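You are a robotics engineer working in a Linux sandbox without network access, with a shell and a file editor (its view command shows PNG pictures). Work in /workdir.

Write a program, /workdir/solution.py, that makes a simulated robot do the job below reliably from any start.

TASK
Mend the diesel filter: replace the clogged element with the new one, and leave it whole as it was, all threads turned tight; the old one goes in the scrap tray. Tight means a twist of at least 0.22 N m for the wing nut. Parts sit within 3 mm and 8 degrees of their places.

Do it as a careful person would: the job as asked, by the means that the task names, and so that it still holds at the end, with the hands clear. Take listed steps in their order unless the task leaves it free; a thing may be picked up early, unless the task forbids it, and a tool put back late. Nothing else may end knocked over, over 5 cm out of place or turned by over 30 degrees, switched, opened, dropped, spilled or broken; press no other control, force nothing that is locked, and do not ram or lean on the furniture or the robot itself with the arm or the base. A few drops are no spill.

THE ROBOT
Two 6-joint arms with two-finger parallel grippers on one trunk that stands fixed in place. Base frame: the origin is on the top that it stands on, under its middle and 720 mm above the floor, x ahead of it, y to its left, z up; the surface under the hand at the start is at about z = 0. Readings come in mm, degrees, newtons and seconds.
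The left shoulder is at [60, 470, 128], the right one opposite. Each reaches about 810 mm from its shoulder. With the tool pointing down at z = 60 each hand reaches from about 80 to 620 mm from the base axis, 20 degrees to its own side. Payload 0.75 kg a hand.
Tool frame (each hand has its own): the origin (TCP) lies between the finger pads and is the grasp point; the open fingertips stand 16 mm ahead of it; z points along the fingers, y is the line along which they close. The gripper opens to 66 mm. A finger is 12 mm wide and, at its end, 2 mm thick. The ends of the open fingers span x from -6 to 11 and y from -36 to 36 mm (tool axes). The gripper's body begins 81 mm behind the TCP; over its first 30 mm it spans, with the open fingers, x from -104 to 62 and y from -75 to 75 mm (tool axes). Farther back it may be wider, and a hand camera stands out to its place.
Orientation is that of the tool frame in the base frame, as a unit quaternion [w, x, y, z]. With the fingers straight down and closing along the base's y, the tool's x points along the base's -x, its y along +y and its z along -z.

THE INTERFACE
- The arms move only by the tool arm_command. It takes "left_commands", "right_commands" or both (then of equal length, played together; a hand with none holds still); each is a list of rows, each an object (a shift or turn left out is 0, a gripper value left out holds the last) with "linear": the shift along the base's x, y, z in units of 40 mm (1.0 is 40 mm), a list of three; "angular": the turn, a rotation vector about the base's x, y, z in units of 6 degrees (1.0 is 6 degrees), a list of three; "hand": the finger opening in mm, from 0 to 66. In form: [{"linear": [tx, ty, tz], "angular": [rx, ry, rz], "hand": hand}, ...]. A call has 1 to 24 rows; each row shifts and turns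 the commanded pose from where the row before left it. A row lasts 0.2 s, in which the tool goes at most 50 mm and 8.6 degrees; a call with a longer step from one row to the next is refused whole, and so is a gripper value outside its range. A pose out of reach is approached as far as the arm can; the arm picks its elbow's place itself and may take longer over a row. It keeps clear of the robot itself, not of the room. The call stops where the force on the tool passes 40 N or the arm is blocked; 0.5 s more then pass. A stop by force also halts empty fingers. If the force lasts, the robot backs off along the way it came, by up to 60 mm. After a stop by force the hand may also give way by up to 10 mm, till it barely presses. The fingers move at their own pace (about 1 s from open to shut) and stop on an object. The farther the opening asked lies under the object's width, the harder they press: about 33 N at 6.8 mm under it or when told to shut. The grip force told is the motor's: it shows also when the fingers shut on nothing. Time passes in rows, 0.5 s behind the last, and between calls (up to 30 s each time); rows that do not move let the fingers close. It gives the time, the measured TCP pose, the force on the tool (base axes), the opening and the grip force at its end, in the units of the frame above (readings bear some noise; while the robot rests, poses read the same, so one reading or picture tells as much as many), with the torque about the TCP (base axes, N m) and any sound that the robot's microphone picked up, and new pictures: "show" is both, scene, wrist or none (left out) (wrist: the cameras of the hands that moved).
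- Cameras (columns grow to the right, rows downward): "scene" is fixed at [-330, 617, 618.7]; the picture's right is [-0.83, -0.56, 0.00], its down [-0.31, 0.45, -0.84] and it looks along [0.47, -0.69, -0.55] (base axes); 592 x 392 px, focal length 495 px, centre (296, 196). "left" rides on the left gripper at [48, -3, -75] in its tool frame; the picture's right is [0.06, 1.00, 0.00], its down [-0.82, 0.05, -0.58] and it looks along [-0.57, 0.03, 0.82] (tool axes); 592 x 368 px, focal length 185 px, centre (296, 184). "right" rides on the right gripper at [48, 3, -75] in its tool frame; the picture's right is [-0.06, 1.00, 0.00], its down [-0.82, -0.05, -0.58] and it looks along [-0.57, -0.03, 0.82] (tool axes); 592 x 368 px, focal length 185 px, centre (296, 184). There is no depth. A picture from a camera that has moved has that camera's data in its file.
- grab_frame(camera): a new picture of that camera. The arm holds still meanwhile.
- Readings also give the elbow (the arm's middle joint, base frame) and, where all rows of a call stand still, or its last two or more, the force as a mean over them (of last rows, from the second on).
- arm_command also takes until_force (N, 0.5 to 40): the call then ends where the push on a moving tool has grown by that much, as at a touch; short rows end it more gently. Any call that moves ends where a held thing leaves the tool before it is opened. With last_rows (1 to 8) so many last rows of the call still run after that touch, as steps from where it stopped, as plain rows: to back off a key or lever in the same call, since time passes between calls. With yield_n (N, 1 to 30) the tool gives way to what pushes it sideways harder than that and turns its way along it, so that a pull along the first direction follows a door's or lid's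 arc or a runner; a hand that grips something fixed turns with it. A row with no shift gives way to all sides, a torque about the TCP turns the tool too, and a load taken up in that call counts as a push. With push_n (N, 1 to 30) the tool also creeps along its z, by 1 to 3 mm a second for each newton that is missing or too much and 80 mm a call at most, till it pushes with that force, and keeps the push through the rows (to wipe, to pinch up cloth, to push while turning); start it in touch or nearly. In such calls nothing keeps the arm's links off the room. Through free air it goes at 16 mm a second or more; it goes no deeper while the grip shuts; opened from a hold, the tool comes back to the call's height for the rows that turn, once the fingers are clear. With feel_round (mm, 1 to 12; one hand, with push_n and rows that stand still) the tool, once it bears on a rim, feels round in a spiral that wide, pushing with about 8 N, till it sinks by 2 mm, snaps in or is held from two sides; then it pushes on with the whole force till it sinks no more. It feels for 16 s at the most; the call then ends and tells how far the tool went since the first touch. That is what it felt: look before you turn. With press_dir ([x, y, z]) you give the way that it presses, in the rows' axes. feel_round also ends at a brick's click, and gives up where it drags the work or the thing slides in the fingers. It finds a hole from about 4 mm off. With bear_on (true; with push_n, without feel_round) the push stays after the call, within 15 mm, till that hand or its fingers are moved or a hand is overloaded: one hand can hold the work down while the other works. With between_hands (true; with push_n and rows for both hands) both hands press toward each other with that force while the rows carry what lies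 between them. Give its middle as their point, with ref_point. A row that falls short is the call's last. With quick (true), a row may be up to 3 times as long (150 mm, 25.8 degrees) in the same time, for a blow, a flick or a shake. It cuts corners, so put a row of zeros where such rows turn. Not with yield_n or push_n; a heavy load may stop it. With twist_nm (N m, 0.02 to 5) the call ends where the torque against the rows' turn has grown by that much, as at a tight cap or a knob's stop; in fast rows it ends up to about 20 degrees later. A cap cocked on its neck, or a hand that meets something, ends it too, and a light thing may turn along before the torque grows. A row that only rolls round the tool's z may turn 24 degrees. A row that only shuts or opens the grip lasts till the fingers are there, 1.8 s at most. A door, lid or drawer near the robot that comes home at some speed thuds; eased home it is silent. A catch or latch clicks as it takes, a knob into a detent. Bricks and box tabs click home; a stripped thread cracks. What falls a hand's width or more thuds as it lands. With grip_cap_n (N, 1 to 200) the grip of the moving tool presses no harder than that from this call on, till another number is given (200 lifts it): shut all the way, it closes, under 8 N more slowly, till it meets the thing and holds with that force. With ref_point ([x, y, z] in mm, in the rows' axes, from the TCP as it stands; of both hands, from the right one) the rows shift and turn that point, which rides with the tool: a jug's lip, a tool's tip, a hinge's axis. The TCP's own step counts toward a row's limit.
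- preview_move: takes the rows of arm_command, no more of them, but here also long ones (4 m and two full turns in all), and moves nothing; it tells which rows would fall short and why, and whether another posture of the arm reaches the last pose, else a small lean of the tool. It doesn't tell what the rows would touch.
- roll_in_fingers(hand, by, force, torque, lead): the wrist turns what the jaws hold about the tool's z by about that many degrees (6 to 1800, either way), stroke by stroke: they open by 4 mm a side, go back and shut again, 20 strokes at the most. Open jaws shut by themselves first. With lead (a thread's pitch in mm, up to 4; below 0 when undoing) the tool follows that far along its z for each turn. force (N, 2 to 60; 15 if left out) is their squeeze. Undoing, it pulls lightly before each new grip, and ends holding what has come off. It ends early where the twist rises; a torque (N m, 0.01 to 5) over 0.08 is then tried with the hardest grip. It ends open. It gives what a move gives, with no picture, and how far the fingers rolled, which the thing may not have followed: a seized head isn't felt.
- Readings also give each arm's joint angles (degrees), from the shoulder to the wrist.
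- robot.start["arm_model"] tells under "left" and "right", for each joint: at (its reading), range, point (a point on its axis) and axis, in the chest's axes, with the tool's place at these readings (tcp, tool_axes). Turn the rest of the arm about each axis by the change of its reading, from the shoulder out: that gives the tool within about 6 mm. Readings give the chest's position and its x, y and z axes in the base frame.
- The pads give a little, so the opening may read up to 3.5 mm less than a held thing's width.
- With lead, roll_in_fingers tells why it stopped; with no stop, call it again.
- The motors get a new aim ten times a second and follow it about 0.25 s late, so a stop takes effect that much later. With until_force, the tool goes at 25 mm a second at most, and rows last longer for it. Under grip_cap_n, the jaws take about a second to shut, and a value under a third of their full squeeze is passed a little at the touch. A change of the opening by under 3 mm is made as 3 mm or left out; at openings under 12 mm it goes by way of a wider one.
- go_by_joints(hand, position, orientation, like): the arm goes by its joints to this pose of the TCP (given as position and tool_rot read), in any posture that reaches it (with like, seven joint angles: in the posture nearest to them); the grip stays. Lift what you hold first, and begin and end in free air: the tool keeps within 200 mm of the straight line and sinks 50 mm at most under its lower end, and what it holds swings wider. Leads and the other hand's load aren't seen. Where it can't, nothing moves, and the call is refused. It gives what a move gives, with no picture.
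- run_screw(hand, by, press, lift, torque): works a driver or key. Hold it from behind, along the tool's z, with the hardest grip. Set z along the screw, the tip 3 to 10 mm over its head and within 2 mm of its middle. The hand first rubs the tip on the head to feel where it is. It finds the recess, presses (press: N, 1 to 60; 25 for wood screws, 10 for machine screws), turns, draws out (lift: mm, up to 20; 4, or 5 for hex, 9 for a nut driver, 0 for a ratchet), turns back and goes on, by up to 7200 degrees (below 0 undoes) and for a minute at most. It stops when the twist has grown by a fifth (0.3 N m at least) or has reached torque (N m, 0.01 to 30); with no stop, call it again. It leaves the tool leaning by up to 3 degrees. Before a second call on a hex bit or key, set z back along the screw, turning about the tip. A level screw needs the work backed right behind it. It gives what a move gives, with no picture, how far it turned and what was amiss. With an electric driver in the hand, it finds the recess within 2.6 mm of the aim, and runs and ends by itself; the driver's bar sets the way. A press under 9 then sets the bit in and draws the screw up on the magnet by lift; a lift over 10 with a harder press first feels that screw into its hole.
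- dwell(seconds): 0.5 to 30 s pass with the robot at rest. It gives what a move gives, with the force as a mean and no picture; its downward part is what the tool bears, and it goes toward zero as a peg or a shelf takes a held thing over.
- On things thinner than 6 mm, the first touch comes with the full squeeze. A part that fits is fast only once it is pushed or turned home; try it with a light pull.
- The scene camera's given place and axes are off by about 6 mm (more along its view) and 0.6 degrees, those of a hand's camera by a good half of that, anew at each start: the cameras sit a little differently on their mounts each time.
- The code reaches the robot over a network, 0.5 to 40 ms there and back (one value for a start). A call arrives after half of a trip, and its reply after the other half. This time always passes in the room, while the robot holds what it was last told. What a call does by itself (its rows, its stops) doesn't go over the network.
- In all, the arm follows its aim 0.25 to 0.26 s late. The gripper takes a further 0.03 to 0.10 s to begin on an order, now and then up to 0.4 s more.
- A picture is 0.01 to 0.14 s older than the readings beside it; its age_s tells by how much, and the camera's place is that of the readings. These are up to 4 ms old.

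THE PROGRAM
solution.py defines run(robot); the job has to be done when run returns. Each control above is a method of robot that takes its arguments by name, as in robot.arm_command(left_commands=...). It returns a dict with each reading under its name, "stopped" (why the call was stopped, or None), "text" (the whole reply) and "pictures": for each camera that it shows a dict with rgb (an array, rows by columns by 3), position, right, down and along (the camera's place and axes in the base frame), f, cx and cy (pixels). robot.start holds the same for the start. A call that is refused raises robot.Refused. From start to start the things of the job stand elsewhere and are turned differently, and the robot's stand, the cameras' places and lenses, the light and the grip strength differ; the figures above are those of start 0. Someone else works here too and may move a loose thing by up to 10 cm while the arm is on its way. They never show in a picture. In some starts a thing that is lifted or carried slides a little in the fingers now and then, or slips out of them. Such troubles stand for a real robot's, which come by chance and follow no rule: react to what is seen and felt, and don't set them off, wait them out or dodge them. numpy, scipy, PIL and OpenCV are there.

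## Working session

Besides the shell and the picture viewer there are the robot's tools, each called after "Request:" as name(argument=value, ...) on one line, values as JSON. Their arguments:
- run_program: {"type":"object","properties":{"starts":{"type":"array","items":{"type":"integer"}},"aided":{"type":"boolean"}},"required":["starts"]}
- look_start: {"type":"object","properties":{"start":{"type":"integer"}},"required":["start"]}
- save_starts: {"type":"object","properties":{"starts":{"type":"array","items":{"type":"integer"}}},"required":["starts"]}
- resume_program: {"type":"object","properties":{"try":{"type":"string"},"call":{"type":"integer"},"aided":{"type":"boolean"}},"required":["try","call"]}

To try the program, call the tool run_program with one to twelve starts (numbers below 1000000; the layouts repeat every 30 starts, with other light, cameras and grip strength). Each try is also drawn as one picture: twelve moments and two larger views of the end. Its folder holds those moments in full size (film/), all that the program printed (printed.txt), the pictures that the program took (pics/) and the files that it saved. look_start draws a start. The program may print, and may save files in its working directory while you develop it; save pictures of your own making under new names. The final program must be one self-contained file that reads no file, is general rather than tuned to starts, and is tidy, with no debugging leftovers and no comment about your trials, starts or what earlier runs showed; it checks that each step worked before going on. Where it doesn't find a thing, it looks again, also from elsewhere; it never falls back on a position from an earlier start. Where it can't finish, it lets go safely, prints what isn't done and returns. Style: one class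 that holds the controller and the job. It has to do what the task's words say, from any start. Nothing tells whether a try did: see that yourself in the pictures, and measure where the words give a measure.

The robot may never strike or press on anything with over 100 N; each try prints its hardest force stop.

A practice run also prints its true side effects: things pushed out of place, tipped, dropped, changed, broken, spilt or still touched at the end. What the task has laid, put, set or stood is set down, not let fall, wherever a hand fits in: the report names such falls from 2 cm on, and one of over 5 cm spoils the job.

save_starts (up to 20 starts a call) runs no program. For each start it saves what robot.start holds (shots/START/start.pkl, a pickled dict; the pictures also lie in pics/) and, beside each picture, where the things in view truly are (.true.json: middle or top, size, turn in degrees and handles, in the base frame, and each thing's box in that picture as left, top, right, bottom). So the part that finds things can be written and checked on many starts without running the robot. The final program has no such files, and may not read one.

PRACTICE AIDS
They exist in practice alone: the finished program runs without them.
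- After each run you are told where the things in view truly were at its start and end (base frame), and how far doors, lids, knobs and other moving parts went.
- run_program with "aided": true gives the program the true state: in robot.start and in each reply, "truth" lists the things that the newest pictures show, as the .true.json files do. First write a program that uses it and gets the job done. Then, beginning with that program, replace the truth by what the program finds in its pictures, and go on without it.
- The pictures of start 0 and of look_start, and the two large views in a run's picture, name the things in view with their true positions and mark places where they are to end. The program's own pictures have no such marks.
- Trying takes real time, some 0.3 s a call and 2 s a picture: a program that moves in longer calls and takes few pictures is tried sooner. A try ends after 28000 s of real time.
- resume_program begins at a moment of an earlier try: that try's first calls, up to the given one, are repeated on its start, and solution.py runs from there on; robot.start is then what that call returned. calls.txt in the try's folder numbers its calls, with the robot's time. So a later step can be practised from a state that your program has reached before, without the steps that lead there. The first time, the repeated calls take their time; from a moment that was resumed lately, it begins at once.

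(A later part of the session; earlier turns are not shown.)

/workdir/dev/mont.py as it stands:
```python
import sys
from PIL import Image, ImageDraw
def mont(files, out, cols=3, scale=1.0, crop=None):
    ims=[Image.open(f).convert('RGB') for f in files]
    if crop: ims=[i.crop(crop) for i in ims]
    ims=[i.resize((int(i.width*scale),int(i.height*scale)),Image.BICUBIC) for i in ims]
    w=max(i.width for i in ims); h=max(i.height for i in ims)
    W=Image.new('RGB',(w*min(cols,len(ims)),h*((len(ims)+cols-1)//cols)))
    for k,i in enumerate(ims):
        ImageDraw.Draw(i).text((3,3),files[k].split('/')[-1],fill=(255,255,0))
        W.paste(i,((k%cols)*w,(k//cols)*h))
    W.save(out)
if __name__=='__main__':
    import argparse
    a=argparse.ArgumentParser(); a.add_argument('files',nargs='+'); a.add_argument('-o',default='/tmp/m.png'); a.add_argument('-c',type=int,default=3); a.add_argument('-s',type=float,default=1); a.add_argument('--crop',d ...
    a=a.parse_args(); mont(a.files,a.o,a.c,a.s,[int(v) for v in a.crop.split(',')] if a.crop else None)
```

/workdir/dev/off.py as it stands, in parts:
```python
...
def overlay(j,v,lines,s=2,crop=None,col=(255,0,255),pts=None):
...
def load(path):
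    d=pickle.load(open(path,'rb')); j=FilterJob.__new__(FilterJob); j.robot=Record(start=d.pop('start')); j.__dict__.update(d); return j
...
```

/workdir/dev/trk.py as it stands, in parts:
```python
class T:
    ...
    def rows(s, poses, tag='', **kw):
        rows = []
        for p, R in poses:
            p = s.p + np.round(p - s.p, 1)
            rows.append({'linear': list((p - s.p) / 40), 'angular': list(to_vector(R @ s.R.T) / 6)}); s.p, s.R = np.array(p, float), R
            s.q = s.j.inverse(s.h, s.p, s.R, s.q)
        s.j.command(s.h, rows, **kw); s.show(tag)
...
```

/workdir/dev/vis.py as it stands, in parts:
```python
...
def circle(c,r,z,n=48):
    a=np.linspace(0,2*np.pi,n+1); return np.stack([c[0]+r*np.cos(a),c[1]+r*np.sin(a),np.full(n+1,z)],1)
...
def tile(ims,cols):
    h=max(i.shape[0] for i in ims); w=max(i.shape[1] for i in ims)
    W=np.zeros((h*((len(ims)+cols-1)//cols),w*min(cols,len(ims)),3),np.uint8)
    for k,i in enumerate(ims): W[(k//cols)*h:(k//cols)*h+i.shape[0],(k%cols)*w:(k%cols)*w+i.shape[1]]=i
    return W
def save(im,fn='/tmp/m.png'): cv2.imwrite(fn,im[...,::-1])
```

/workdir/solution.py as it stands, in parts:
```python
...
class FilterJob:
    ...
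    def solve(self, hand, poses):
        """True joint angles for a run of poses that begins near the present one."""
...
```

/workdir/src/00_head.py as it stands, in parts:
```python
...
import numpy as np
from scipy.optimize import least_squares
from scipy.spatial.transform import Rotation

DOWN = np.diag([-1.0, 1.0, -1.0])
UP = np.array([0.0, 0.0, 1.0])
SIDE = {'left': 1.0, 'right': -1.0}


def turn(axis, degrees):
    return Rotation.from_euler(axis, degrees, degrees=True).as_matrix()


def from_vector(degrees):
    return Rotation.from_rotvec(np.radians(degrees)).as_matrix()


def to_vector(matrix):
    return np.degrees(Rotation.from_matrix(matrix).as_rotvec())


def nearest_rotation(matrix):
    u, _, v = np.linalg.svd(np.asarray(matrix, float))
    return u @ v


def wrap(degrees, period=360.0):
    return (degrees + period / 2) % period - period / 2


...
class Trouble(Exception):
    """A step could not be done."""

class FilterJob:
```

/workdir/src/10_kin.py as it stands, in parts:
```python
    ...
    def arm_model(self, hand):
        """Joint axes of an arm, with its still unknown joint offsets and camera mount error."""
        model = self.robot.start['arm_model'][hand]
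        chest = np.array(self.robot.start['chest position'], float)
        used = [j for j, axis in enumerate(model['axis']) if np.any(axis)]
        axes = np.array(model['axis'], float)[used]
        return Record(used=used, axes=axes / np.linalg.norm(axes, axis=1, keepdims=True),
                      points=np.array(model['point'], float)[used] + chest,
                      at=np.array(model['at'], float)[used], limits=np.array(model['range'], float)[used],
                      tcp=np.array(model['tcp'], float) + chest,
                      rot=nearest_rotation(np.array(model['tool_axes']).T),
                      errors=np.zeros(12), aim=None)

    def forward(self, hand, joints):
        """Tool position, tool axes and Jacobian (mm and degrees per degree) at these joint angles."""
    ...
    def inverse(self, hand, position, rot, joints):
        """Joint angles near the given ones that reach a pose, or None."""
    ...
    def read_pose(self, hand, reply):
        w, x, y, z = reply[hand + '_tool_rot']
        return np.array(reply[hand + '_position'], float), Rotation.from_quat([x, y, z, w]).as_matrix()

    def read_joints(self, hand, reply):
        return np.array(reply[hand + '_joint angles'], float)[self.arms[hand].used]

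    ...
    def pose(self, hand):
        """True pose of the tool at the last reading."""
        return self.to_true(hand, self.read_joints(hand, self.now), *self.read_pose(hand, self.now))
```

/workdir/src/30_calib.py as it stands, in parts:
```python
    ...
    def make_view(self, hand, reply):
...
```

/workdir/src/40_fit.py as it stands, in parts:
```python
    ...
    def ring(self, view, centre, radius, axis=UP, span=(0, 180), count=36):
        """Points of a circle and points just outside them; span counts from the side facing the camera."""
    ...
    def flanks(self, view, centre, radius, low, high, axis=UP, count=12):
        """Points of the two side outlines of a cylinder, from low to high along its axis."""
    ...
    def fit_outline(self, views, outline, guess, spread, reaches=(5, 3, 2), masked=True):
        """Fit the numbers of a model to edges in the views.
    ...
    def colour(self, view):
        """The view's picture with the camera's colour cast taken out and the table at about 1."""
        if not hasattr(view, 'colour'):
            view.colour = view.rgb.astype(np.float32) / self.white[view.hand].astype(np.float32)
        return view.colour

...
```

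```bash
cd /workdir && cat > /tmp/a.py <<'EOF'
exec(open('/workdir/dev/off.py').read())
j=load('/workdir/runs/023_start0/state.pkl'); c=j.c+[0.45,1.15]
ims=[]
for k in (9,5,3):
    v=j.vs[k]
    ims.append(overlay(j,v,[circle(c,26,40),circle(c,31,46),circle(c,34,46)],s=5.5,crop=(np.r_[c,50],40)))
j=load('/workdir/runs/028_start0/state.pkl')
for k in (1,5):
    v=j.vs[k]
    ims.append(overlay(j,v,[circle(c,29,120),circle(c,12,137),circle(c,3,143),circle(c,29,46)],s=4.4,crop=(np.r_[c,115],50)))
j=load('/workdir/runs/026_start0/state.pkl'); v=j.vs[0]
ims.append(overlay(j,v,[circle(c,29,120),circle(c,9,134),circle(c,3,143),circle(c,29,46)],s=4.4,crop=(np.r_[c,115],50)))
save(tile(ims,3))
EOF
python3 /tmp/a.py 2>&1 | tail -43
```

```text
(no output)
```

View /tmp/m.png

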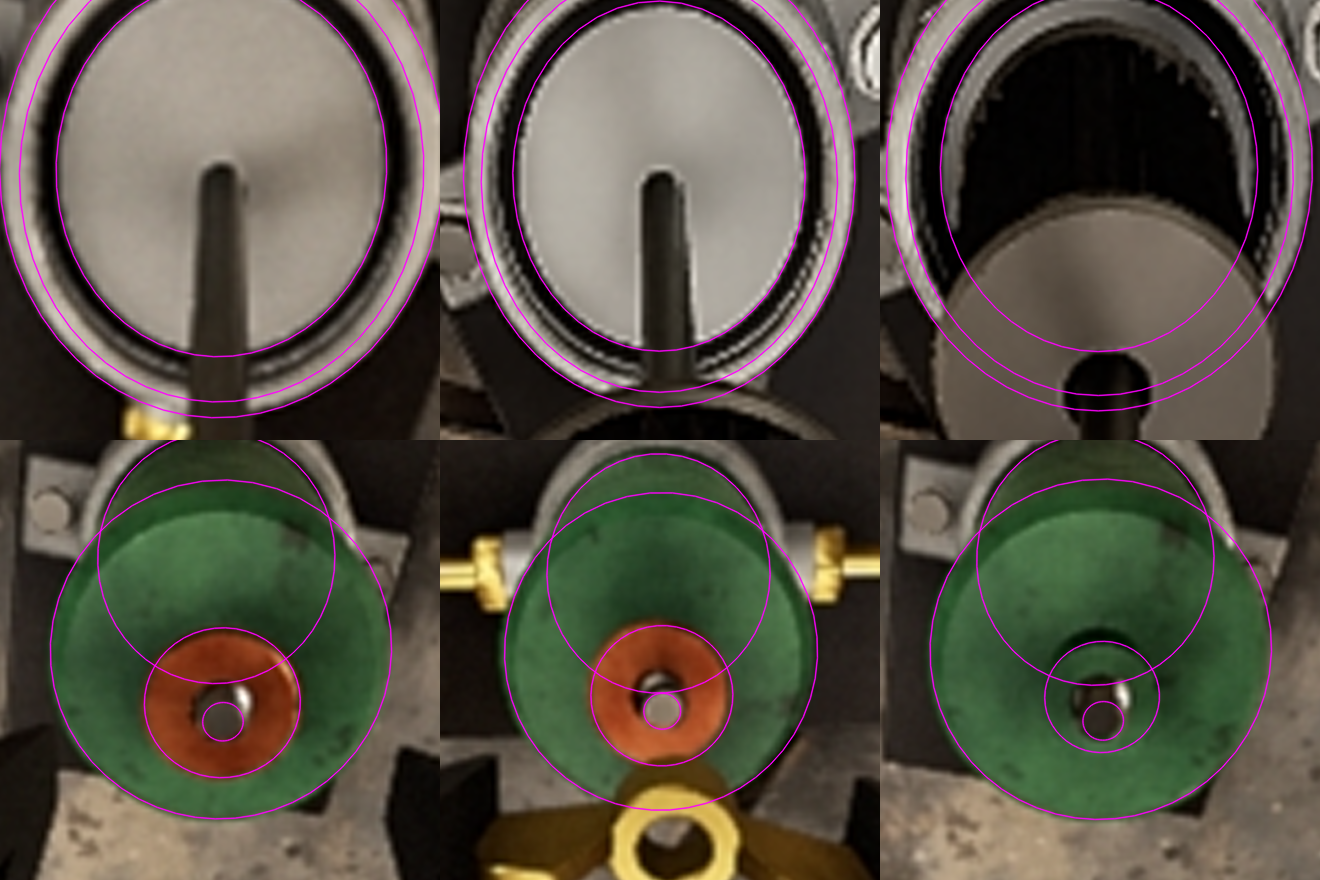

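```bash
cd /workdir && cat > /tmp/a.py <<'EOF'
exec(open('/workdir/dev/off.py').read())
j=load('/workdir/runs/023_start0/state.pkl'); c=j.c+[0.5,0.4]
def grey(v): return j.colour(v).mean(2)
def gl(v): return j.colour(v)@np.float32([-.5,1,-.5])
def cl(v): return j.colour(v)@np.float32([1,-1,0])
def cup(v,n):
    g=grey(v); return [(g,j.ring(v,np.r_[n,40],26,span=(30,80),count=16)),(-g,j.ring(v,np.r_[n,46],29.6,span=(0,80),count=24))]
for r in ('022','023','025'):
    j=load('/workdir/runs/%s_start0/state.pkl'%r)
    for k,v in enumerate(j.vs):
        if np.linalg.norm(v.tcp[:2]-c)<40 and v.tcp[2]>160:
            n,sh=j.fit_outline([v],cup,c,[3,3],(4,3,2)); print(r,k,v.hand,'cup',n-c,'%.2f'%sh,end='   ')
            n,sh=j.fit_outline([v],lambda v,n:[(-grey(v),j.ring(v,np.r_[n[:2],46],n[2],span=(0,100)))],np.r_[c,29.6],[3,3,1],(3,2,2)); print('rim',n-np.r_[c,0],'%.2f'%sh)
for r in ('022','025','026','028'):
    j=load('/workdir/runs/%s_start0/state.pkl'%r)
    for k,v in enumerate(j.vs):
        if np.linalg.norm(v.tcp[:2]-c)<40 and v.tcp[2]>170 and (r in('026','028') or (r,k) in (('022',0),('025',7))):
            for im in (gl,j.colour):
                n,sh=j.fit_outline([v],lambda v,n:[(im(v),j.ring(v,np.r_[n[:2],120],n[2],span=(60,180))),(im(v),j.flanks(v,np.r_[n[:2],40],n[2],20,78))],np.r_[c,29],[3,3,1],(4,3,2)); print(r,k,'cover',n-np.r_[c,0],'%.2f'%sh,end='  ')
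            n,sh=j.fit_outline([v],lambda v,n:[(cl(v),j.ring(v,np.r_[n[:2],137],n[2],span=(80,180))),(cl(v),j.ring(v,np.r_[n[:2],134],n[2],span=(0,80)))],np.r_[c,12],[3,3,1],(4,3,2)); print('washer',n-np.r_[c,0],'%.2f'%sh)
EOF
python3 /tmp/a.py 2>&1 | tail -43
```

```text
022 0 left cup [-0.22  1.98] 0.96   rim [ 0.06  1.01 30.47] 0.89
022 3 left cup [-0.14  1.38] 1.00   rim [ 0.01  0.78 30.18] 1.00
022 6 left cup [-0.18  1.37] 1.00   rim [-0.14  0.88 30.08] 1.00
022 7 left cup [0.81 1.52] 0.57   rim [ 0.33  1.3  30.13] 0.96
023 1 left cup [-0.03  1.25] 0.97   rim [ 0.04  0.67 30.13] 1.00
023 3 right cup [-0.32  0.14] 0.65   rim [ 0.1   0.88 30.34] 1.00
023 5 right cup [0.12 0.56] 0.78   rim [-0.05  0.07 29.25] 0.97
023 8 left cup [-0.09  0.54] 1.00   rim [-0.65  1.9  28.38] 1.00
023 9 left cup [-0.    0.72] 0.95   rim [-0.37  1.84 28.81] 0.97
023 12 left cup [-0.07  0.72] 1.00   rim [ 0.07  1.4  29.15] 0.91
025 0 left cup [0.08 0.92] 1.00   rim [ 0.13  0.4  30.13] 1.00
025 1 left cup [0.2  1.28] 1.00   rim [ 0.28  0.72 30.17] 1.00
025 2 left cup [-0.16  1.1 ] 1.00   rim [-0.23  0.52 30.14] 1.00
025 4 left cup [-0.25  1.08] 1.00   rim [-0.12  0.72 29.97] 1.00
025 7 left cup [-0.17  1.44] 0.74   rim [ 0.02  0.65 30.3 ] 0.94
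022 0 cover [-0.29  1.65 28.85] 1.00  022 0 cover [-0.3   1.63 28.88] 0.87  washer [ 0.55  1.9  12.93] 0.76
025 7 cover [-0.28  0.34 28.83] 0.98  025 7 cover [-0.3   0.32 28.9 ] 0.81  washer [ 0.18 -0.25 13.22] 0.63
026 0 cover [-0.35  0.   28.85] 0.98  026 0 cover [-0.29 -0.06 28.85] 0.82  washer [ 0.51 -0.18 11.87] 0.64
026 5 cover [ 0.11 -0.21 28.89] 0.93  026 5 cover [ 0.23  0.82 29.7 ] 0.72  washer [ 0.68 -2.63 13.89] 0.68
028 1 cover [-0.11 -0.02 28.67] 0.94  028 1 cover [-0.06 -0.07 28.82] 0.74  washer [-0.05 -0.02 11.76] 0.92
028 5 cover [ 0.77  0.19 29.07] 0.81  028 5 cover [ 0.19  0.13 28.99] 0.79  washer [-0.2   0.17 11.87] 0.96
028 6 cover [ 1.92  0.37 29.63] 0.90  028 6 cover [-0.5   0.1  28.46] 0.71  washer [ 0.22  0.22 11.91] 0.93
```

```bash
cd /workdir && python3 - <<'EOF'
import glob,json
for s in (6,12,13,18,19,24,25,27,29):
    for f in glob.glob('shots/%d/**/*.true.json'%s,recursive=True):
        d=json.load(open(f)); d=d if isinstance(d,list) else d.get('things',d)
        for t in d:
            if 'leaflet' in t['name']: print(s,t['centre'],t['yaw'])
EOF
ls runs/033_start29/pics runs/025_start0/film | head -40; python3 dev/mont.py runs/033_start29/pics/*_scene.png runs/025_start0/pics/434_scene.png runs/026_start0/pics/685_scene.png runs/032_start13/pics/*_scene.png -c 2 -s 1.1
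```

```text
runs/025_start0/film:
00_393s.png
01_414s.png
02_430s.png
03_469s.png
04_490s.png
05_516s.png
06_543s.png
07_572s.png
08_603s.png
09_646s.png
10_680s.png
11_680s.png

runs/033_start29/pics:
000_left.json
000_left.png
000_right.json
000_right.png
000_scene.json
000_scene.png
010_left.json
010_left.png
014_left.json
014_left.png
018_left.json
018_left.png
021_left.json
021_left.png
025_left.json
025_left.png
028_left.json
028_left.png
034_right.json
034_right.png
038_right.json
038_right.png
042_right.json
042_right.png
045_right.json
```

View /tmp/m.png

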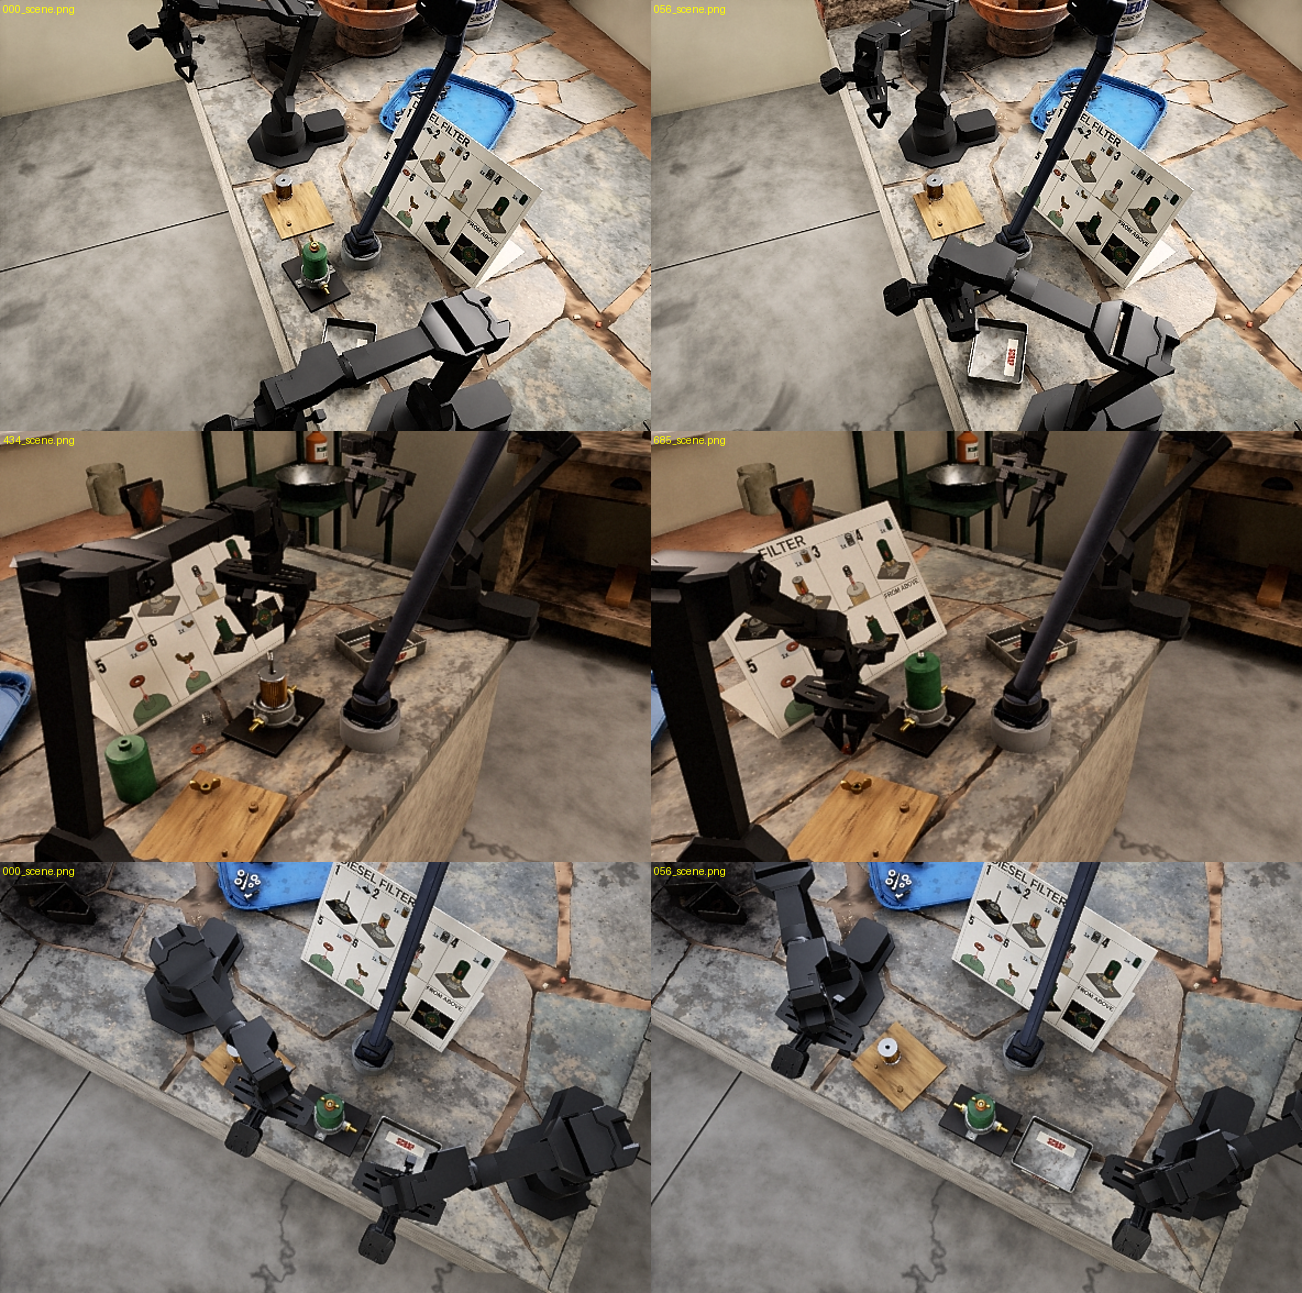

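```bash
cd /workdir && head -30 runs/019_start0/out.txt | cut -c1-200; sed -n '/^def run/,$p' runs/019_start0/solution.py; grep -h "stopped\|hand is\|left the" runs/0*/printed.txt runs/0*/out.txt | cut -c1-250 | sort | uniq | tail
```

```text
calib 0.2183479736777732
filter [157.78  60.67]
calib 0.2170884825102099
[-0.33 -0.46  0.21  0.49 -1.26  1.7  -2.23  0.83  0.91 -0.01 -0.08 -0.06] [ 0.21 -0.17 -0.24  0.58 -2.11  0.95 -2.12  1.19 -1.77  0.44  0.05  0.11] {'left': array([130.62, 115.75,  98.57]), 'right': a
filter [157.54  61.01]
-174.647823506882
settled 0 t 74.0 [158.21  60.41 160.84] z [ 0. -0. -1.] yaw -174.6 F [0.7, -2.4, -2.1] T [-0.01, -0.04, -0.03] w 58.1 0.1  
shut t 75.4 [158.    61.12 161.12] z [ 0. -0. -1.] yaw -174.6 F [0.8, -2.7, -1.4] T [0.08, -0.05, 0.0] w 43.6 33.2  
turn t 77.7 [158.62  60.82 161.83] z [ 0. -0. -1.] yaw 5.0 F [-0.1, 0.5, -1.6] T [0.18, -0.13, 0.0] w 43.6 33.1  
open t 78.7 [158.33  60.62 162.24] z [ 0. -0. -1.] yaw 5.5 F [0.7, 0.3, -2.1] T [-0.04, -0.07, -0.03] w 58.4 0.1  
back t 81.0 [157.72  60.12 163.45] z [-0.   -0.01 -1.  ] yaw -173.9 F [0.6, -3.2, -0.5] T [0.07, 0.07, 0.0] w 58.4 0.1  
settled 1 t 81.7 [157.6   60.62 161.33] z [ 0. -0. -1.] yaw -174.9 F [0.5, -0.3, 1.8] T [0.12, 0.08, 0.02] w 58.4 0.0  
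shut t 83.3 [157.68  61.11 160.81] z [ 0. -0. -1.] yaw -174.9 F [-0.5, 2.6, 5.1] T [0.01, 0.05, -0.02] w 43.2 33.2  
turn t 85.7 [158.92  61.03 161.13] z [ 0. -0. -1.] yaw 4.5 F [0.4, 2.7, 3.1] T [-0.11, -0.04, -0.06] w 42.9 32.1  
open t 87.4 [158.91  61.03 161.22] z [ 0. -0. -1.] yaw 4.7 F [-0.2, 1.5, -0.3] T [-0.01, -0.06, -0.01] w 58.1 0.0  
   truth {'name': 'filter head', 'centre': [153.0, 61.0, 72.0], 'size': [160.0, 110.0, 143.0], 'yaw': -85.0, 'tilt': 0, 'foot_top_z': [0.0, 143.0]}
   truth {'name': 'wing nut', 'centre': [153.0, 61.0, 149.0], 'size': [45.0, 16.0, 21.0], 'yaw': -86.0, 'tilt': 0, 'foot_top_z': [138.0, 159.0]}
back t 89.7 [157.4   60.61 159.81] z [ 0.  0. -1.] yaw -174.5 F [0.0, -1.7, 1.8] T [0.13, 0.07, 0.05] w 58.1 0.0  
settled 2 t 91.9 [157.38  61.03 162.11] z [-0.  0. -1.] yaw -174.6 F [1.0, -4.5, 0.2] T [0.08, -0.07, 0.02] w 58.1 0.1  
shut t 93.3 [157.09  61.01 162.13] z [-0. -0. -1.] yaw -174.7 F [1.8, -5.5, -0.4] T [0.37, 0.08, 0.02] w 43.6 33.1  
turn t 95.6 [159.6   61.45 162.93] z [ 0. -0. -1.] yaw 4.8 F [1.4, -2.4, 0.9] T [0.06, -0.09, -0.07] w 43.6 33.0  
open t 96.5 [158.62  60.93 162.75] z [-0.   -0.01 -1.  ] yaw 5.4 F [1.3, -5.2, 0.0] T [-0.03, 0.05, -0.02] w 58.4 0.0  
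back t 98.9 [158.91  61.72 162.53] z [-0.   -0.01 -1.  ] yaw -174.1 F [0.9, -3.3, 0.4] T [0.0, 0.04, -0.02] w 58.4 0.1  
settled 3 t 102.7 [158.52  60.63 162.22] z [-0.  0. -1.] yaw -174.7 F [-1.0, 5.7, -1.4] T [0.02, -0.03, -0.01] w 58.4 0.0  
shut t 104.3 [158.92  60.33 162.23] z [-0. -0. -1.] yaw -174.7 F [-2.6, 8.9, 0.1] T [-0.3, -0.09, -0.02] w 43.6 32.7  
turn t 106.6 [158.11  60.33 162.82] z [ 0.  0. -1.] yaw 4.7 F [-0.7, 4.0, 3.2] T [0.19, 0.03, -0.05] w 43.6 32.7  
open t 108.3 [158.11  60.33 162.72] z [-0.  0. -1.] yaw 4.7 F [0.7, -2.1, 0.3] T [0.06, -0.04, -0.04] w 58.4 0.0  
   truth {'name': 'filter head', 'centre': [153.0, 60.0, 72.0], 'size': [160.0, 110.0, 143.0], 'yaw': -85.0, 'tilt': 0, 'foot_top_z': [0.0, 143.0]}
   truth {'name': 'wing nut', 'centre': [153.0, 60.0, 150.0], 'size': [45.0, 16.0, 21.0], 'yaw': -87.0, 'tilt': 0, 'foot_top_z': [139.0, 160.0]}
back t 110.7 [158.91  59.23 162.74] z [ 0. -0. -1.] yaw -174.2 F [-0.9, 4.1, -0.6] T [-0.07, 0.01, 0.02] w 58.4 0.1  
def run(robot):
    j = FilterJob(robot)
    P('calib', j.survey_table())
    c = j.find_filter(); P('filter', c); j.c = c
    h = 'left'; j.extra = []
    for yaw in (70, 0, -70, -175):
        j.move(h, [c[0], c[1], 195], RZ(yaw)); v = j.look(h); j.add_to_survey(v); j.extra.append(v)
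    P('calib', j.calibrate()); P(j.arms['left'].errors, j.arms['right'].errors, j.white)
    c = j.c = j.find_filter(); P('filter', j.c)
    y0 = wrap(j.wing_direction(j.extra, np.r_[j.c, 137])[0] - 90 + 175, 180) - 175; P(y0)
    z = 160.5
    j.move(h, np.r_[c, 180], RZ(y0), opening=58); j.move(h, np.r_[c, z], RZ(y0), step=8)
    for k in range(12):
        p = np.r_[c, z]
        settle(j, h, p, RZ(y0)); st(j, h, 'settled %d' % k)
        grip(j, h, 0); st(j, h, 'shut')
        roll(j, h, 180, 0.625); st(j, h, 'turn')
        if k >= 6:
            p0 = j.pose(h)[0]
            j.move(h, p0 + 3 * UP, step=1); st(j, h, 'pull')
            if j.pose(h)[0][2] - p0[2] > 2: break
            j.move(h, p0)
        grip(j, h, 58); st(j, h, 'open')
        if k % 2: truth(j, 'nut', 'head')
        z += 0.625
        roll(j, h, -180); st(j, h, 'back')
    j.look(h); truth(j, 'nut', 'head', 'cover', 'washer')
    dump(j)
 t 116.2 right [ 157.1 -126.6   87. ] rot [ 2.52 -1.15  0.57] F [-0.9, 0.2, 6.2] T [-0.2, -0.01, 0.05] w 65.5 0.1 J [74.5, 4.0, 0.0, 113.1, -0.5, 60.2, 74.2] stopped in row 4 (right hand): the force on the tool passed its limit at 59 N (the readings 
stopped in row 4 (left hand): the torque grew by the amount asked; the commanded pose is now the measured one
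stroke 8.2 t 868.5 [155.78  63.29 155.88] z [ 0.  0. -1.] yaw -176.8 F [-0.1, 1.9, -0.3] T [-0.11, 0.02, -0.28] w 41.9 32.4 stopped in row 4 (left hand): the torque grew by the amount asked; the commanded pose is now the measured one 
z6     42.4 dq [ 0.29 -1.53 -0.26  0.26  1.24 -0.23] dp [-1.6 -1.8  9.5] dr [-0.57 -0.11 -0.34] stopped in row 2 (left hand): the force on the tool passed its limit at 48 N (the readings are from after the stop); the commanded pose is now the measure
```

```bash
cd /workdir && cp -r src src_v0 && python3 - <<'EOF'
import re
h=open('src/00_head.py').read()
h=h.replace('''from scipy.optimize import least_squares
''','')
h=h.replace('''SIDE = {'left': 1.0, 'right': -1.0}
''','''SIDE = {'left': 1.0, 'right': -1.0}

STUD_TOP = 143.0
PITCH = 1.25
TIGHT = 0.22                # N m that the task asks of the wing nut
TIGHTEN_TO = 0.32           # N m that the nut is given, so that it surely has that much
TRAVEL = 190.0              # height at which an empty hand clears the whole filter
WRIST_REACH = 574.0

# seat: height of the part's foot on the filter; gate: the same where its hole meets the stud's tip;
# grip: height of the TCP over its foot; width: what the shut jaws read on it.
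PARTS = {
    'wing nut': dict(seat=137, gate=143, height=21, radius=23, grip=22.5, width=43.0, opening=58),
    'washer': dict(seat=134, gate=143, height=3, radius=12, grip=16.0, width=22.6, opening=40),
    'cover': dict(seat=40, gate=62, height=94, radius=29, grip=70.0, width=56.6, opening=66),
    'spring': dict(seat=100, gate=143, height=19, radius=8, grip=21.0, width=15.8, opening=34),
    'old element': dict(seat=40, gate=143, height=60, radius=23, grip=51.0, width=42.5, opening=62),
    'new element': dict(seat=40, gate=143, height=60, radius=23, grip=51.0, width=42.0, opening=62),
}
''')
h=h.replace('''def from_vector(''','''def pointing_down(yaw, lean=0.0):
    """Tool axes for a yaw, with the wrist leant toward the camera's side about the closing line."""
    return turn('z', yaw) @ turn('y', -lean) @ DOWN


def from_vector(''')
h=h.replace('''class FilterJob''','''class Lost(Trouble):
    """A part is not in the fingers as it should be."""


class FilterJob''')
open('src/00_head.py','w').write(h)
EOF
cat > src/05_init.py <<'EOF'
    def __init__(self, robot):
        self.robot, self.now = robot, robot.start
        self.arms = {hand: self.arm_model(hand) for hand in SIDE}
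        self.parts = {name: Record(name=name, foot=None, mounted=name != 'new element', hand=None, yaw=0.0, **sizes)
                      for name, sizes in PARTS.items()}
        self.survey, self.matches, self.white = [], [], {}
        self.stud = self.tray = self.ground = self.active = None

EOF
python3 - <<'EOF'
s=open('/workdir/src/10_kin.py').read()
s=s.replace("errors=np.zeros(12), aim=None)","errors=np.zeros(12), aim=None, goal=None, planned=None, load=None)")
s=s.rstrip('\n')+'''

    def heading(self, hand, position):
        """Direction from the shoulder to a place; at this yaw the wrist is in the middle of its roll."""
        x, y = position[:2] - self.arms[hand].points[1, :2]
        return np.degrees(np.arctan2(y, x))

    def yaw_and_swing(self, hand, position, rot):
        """Tool axes as a yaw within the wrist's roll and a swing away from the vertical."""
        _, _, z, w = Rotation.from_matrix(rot @ DOWN).as_quat()
        heading = self.heading(hand, position)
        yaw = heading + wrap(2 * np.degrees(np.arctan2(z, w)) - heading)
        return yaw, to_vector(turn('z', -yaw) @ rot @ DOWN)

    def yaw(self, hand):
        return self.yaw_and_swing(hand, *self.pose(hand))[0]

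    def stretch(self, hand, position, rot):
        """Distance from the shoulder to the wrist with the tool at a pose."""
        return np.linalg.norm(position - 200 * rot[:, 2] - self.arms[hand].points[1])

    def lean_for(self, hand, position):
        """The least lean toward the shoulder with which the tool reaches a place at ease."""
        heading = self.heading(hand, position)
        for lean in range(0, 30, 2):
            if self.stretch(hand, position, pointing_down(heading, lean)) <= WRIST_REACH:
                return float(lean)
        return 30.0

'''
open('/workdir/src/10_kin.py','w').write(s)
EOF
cat > src/20_motion.py <<'EOF'
    # ------------------------------------------------------------------ motion

    def fine_joints(self, hand):
        """Joint angles as read, sharpened by the finer reading of the tool's pose."""
        joints = self.read_joints(hand, self.now)
        position, rot = self.read_pose(hand, self.now)
        tcp, axes, jacobian = self.forward(hand, joints)
        miss = np.r_[position - tcp, to_vector(rot @ axes.T)]
        return joints + np.linalg.solve(jacobian.T @ jacobian + np.eye(6), jacobian.T @ miss)

    def softness(self, hand, joints):
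        """How far each joint sags under its aim, and the half width of its friction band."""
        lever = -self.forward(hand, joints)[2][2]
        return (np.array([0, 0.15 * lever[1] - 0.22, 0.45, 0, 0.12 * lever[4], 0]),
                np.array([0.14, 0.091 * lever[1], 0.39, 0.17, 0.22, 0.17]))

    def guess_aim(self, hand):
        joints = self.fine_joints(hand)
        self.arms[hand].aim = self.forward(hand, joints - self.softness(hand, joints)[0])[:2]

    def take_aim(self, hand):
        """Give the arm an exactly known aim near where it stands."""
        position, rot = self.read_pose(hand, self.now)
        quaternion = np.round(Rotation.from_matrix(rot).as_quat(), 3)
        for shift in ([0, 0, 10], [0, SIDE[hand] * 20, 5], [-20, 0, 0]):
            target = np.round(position + shift, 1)
            try:
                self.now = self.robot.go_by_joints(hand=hand, position=list(target), orientation=list(np.roll(quaternion, 1)),
                                                   like=self.now[hand + '_joint angles'])
            except self.robot.Refused:
                continue
            self.arms[hand].aim = target, Rotation.from_quat(quaternion).as_matrix()
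            return

    def command(self, hand, aims, opening=None, **options):
        """Lead the arm's aim through the given poses; ends at the first stop and tells it."""
        arm = self.arms[hand]
        for first in range(0, len(aims), 24):
            (position, rot), rows = arm.aim, []
            for after, after_rot in aims[first:first + 24]:
                shift = np.round(after - position, 1)
                rows.append({'linear': list(shift / 40), 'angular': list(to_vector(after_rot @ rot.T) / 6)})
                position, rot = position + shift, after_rot
            if opening is not None and first == 0:
                rows[0]['hand'] = float(opening)
            self.now = self.robot.arm_command(**{hand + '_commands': rows}, **options)
            arm.aim = self.read_pose(hand, self.now) if self.now['stopped'] else (position, rot)
            if self.now['stopped']:
                break
        return self.now['stopped']

    def wait(self, hand, **options):
        return self.command(hand, [self.arms[hand].aim], **options)

    def width(self, hand):
        return self.now[hand + '_gripper_width']

    def set_fingers(self, hand, opening):
        """Open the fingers, or shut them with 0, and wait until they stand."""
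        self.wait(hand, opening=opening)
        for _ in range(4):
            if (abs(self.width(hand) - opening) < 3) if opening else (self.now[hand + '_gripper_force'] > 15):
                return
            self.wait(hand)

    def follow(self, hand, poses, onward=False, **options):
        """Take the tool through true poses, leading each joint by its sag and its friction.

        Onward, it goes on from where the last path should have ended, without minding the readings.
        """
        arm = self.arms[hand]
        if onward:
            joints, lead = arm.planned
        else:
            joints = self.fine_joints(hand)
            sag, band = self.softness(hand, joints)
            aimed = self.inverse(hand, *arm.aim, joints)
            lead = np.zeros(6) if aimed is None else np.clip(aimed + sag - joints, -1.3 * band, 1.3 * band)
        aims = []
        for position, rot in poses:
            true = self.inverse(hand, position, rot, joints + arm.errors[:6])
            if true is None:
                raise Trouble('the %s hand cannot reach %s' % (hand, np.round(position)))
            step = true - arm.errors[:6] - joints
            joints = joints + step
            sag, band = self.softness(hand, joints)
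            lead = lead + np.clip(np.abs(step) / 0.06, 0, 1) * (np.sign(step) * band - lead)
            aims.append(self.forward(hand, joints - sag + lead)[:2])
        arm.goal, arm.planned = poses[-1], (joints, lead)
        stopped = self.command(hand, aims, **options)
        self.check_load(hand)
        if stopped:
            raise Trouble('the %s arm was stopped: %s' % (hand, stopped))

    def check_load(self, hand):
        arm = self.arms[hand]
        if arm.load is not None and self.width(hand) < arm.load.width - 6:
            part, arm.load = arm.load, None
            raise Lost('the %s has left the fingers' % part.name)

    def line(self, hand, start, end, step=25.0):
        """Poses along the straight way between two poses, within the wrist's roll."""
        (yaw, swing), (end_yaw, end_swing) = self.yaw_and_swing(hand, *start), self.yaw_and_swing(hand, *end)
        angle = abs(end_yaw - yaw) + np.linalg.norm(end_swing - swing)
        count = int(np.ceil(max(np.linalg.norm(end[0] - start[0]) / step, angle / 7, 1e-6)))
        return [(start[0] + share * (end[0] - start[0]),
                 turn('z', yaw + share * (end_yaw - yaw)) @ from_vector(swing + share * (end_swing - swing)) @ DOWN)
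                for share in np.arange(1, count + 1) / count]

    def move(self, hand, position, rot=None, step=25.0, **options):
        start = self.pose(hand)
        end = np.asarray(position, float), start[1] if rot is None else rot
        self.follow(hand, self.line(hand, start, end, step), **options)

    def glide(self, hand, shift, step=3.0):
        """Shift the tool onward from its last goal."""
        position, rot = self.arms[hand].goal
        self.follow(hand, self.line(hand, (position, rot), (position + shift, rot), step), onward=True)

    def poise(self, hand, position, rot, drop=8.0, within=0.4):
        """Come down onto a pose from just above it, and again with a bias until it is met closely."""
        bias = np.zeros(3)
        for attempt in range(5):
            self.move(hand, position + bias + drop * UP, rot, step=4.0 if attempt else 15.0)
            self.move(hand, position + bias, rot, step=drop / 3)
            miss = self.pose(hand)[0] - position
            if np.linalg.norm(miss[:2]) < within * (1 + attempt / 4) and abs(miss[2]) < 1.5:
                break
            bias -= 0.7 * miss

    def sink(self, hand, z, stride=1.0):
        """Lower the tool onward to height z, or until it rests on something; tells whether it rests."""
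        shortfalls = [0.0]
        while self.pose(hand)[0][2] > z + 0.4:
            height = self.pose(hand)[0][2]
            depth = min(stride, max(height - z, 0.7))
            self.glide(hand, -depth * UP, step=max(1.0, stride / 5))
            shortfalls.append(depth - height + self.pose(hand)[0][2])
            if max(shortfalls[-1], sum(shortfalls[-2:]), sum(shortfalls[-3:])) > 1.3 + 0.08 * stride:
                return True
        return False

    def rise(self, hand, z, step=10.0):
        """Straight up, over the last goal, to height z; gently at first."""
        position, rot = self.pose(hand)[0], self.arms[hand].goal[1]
        heights = np.r_[position[2] + np.array([1.5, 4, 8]), np.arange(position[2] + 8 + step, z, step)]
        if z > position[2] + 1:
            self.follow(hand, [(np.r_[position[:2], height], rot) for height in np.r_[heights[heights < z], z]])

    def roll(self, hand, angle, climb=0.0, **options):
        """Turn only the wrist's last joint; above 0 it is counterclockwise seen from above."""
        position, rot = self.arms[hand].aim
        count = int(np.ceil(abs(angle) / 15))
        return self.command(hand, [(position + share * climb * UP, rot @ turn('z', -share * angle))
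                                   for share in np.arange(1, count + 1) / count], **options)

    def look(self, hand):
        """A fresh view from a hand's camera, once the arm has come to rest."""
        self.wait(hand)
        picture = self.robot.grab_frame(camera=hand)
        return self.make_view(hand, {**self.now, **picture})

EOF
```

```text
(no output)
```

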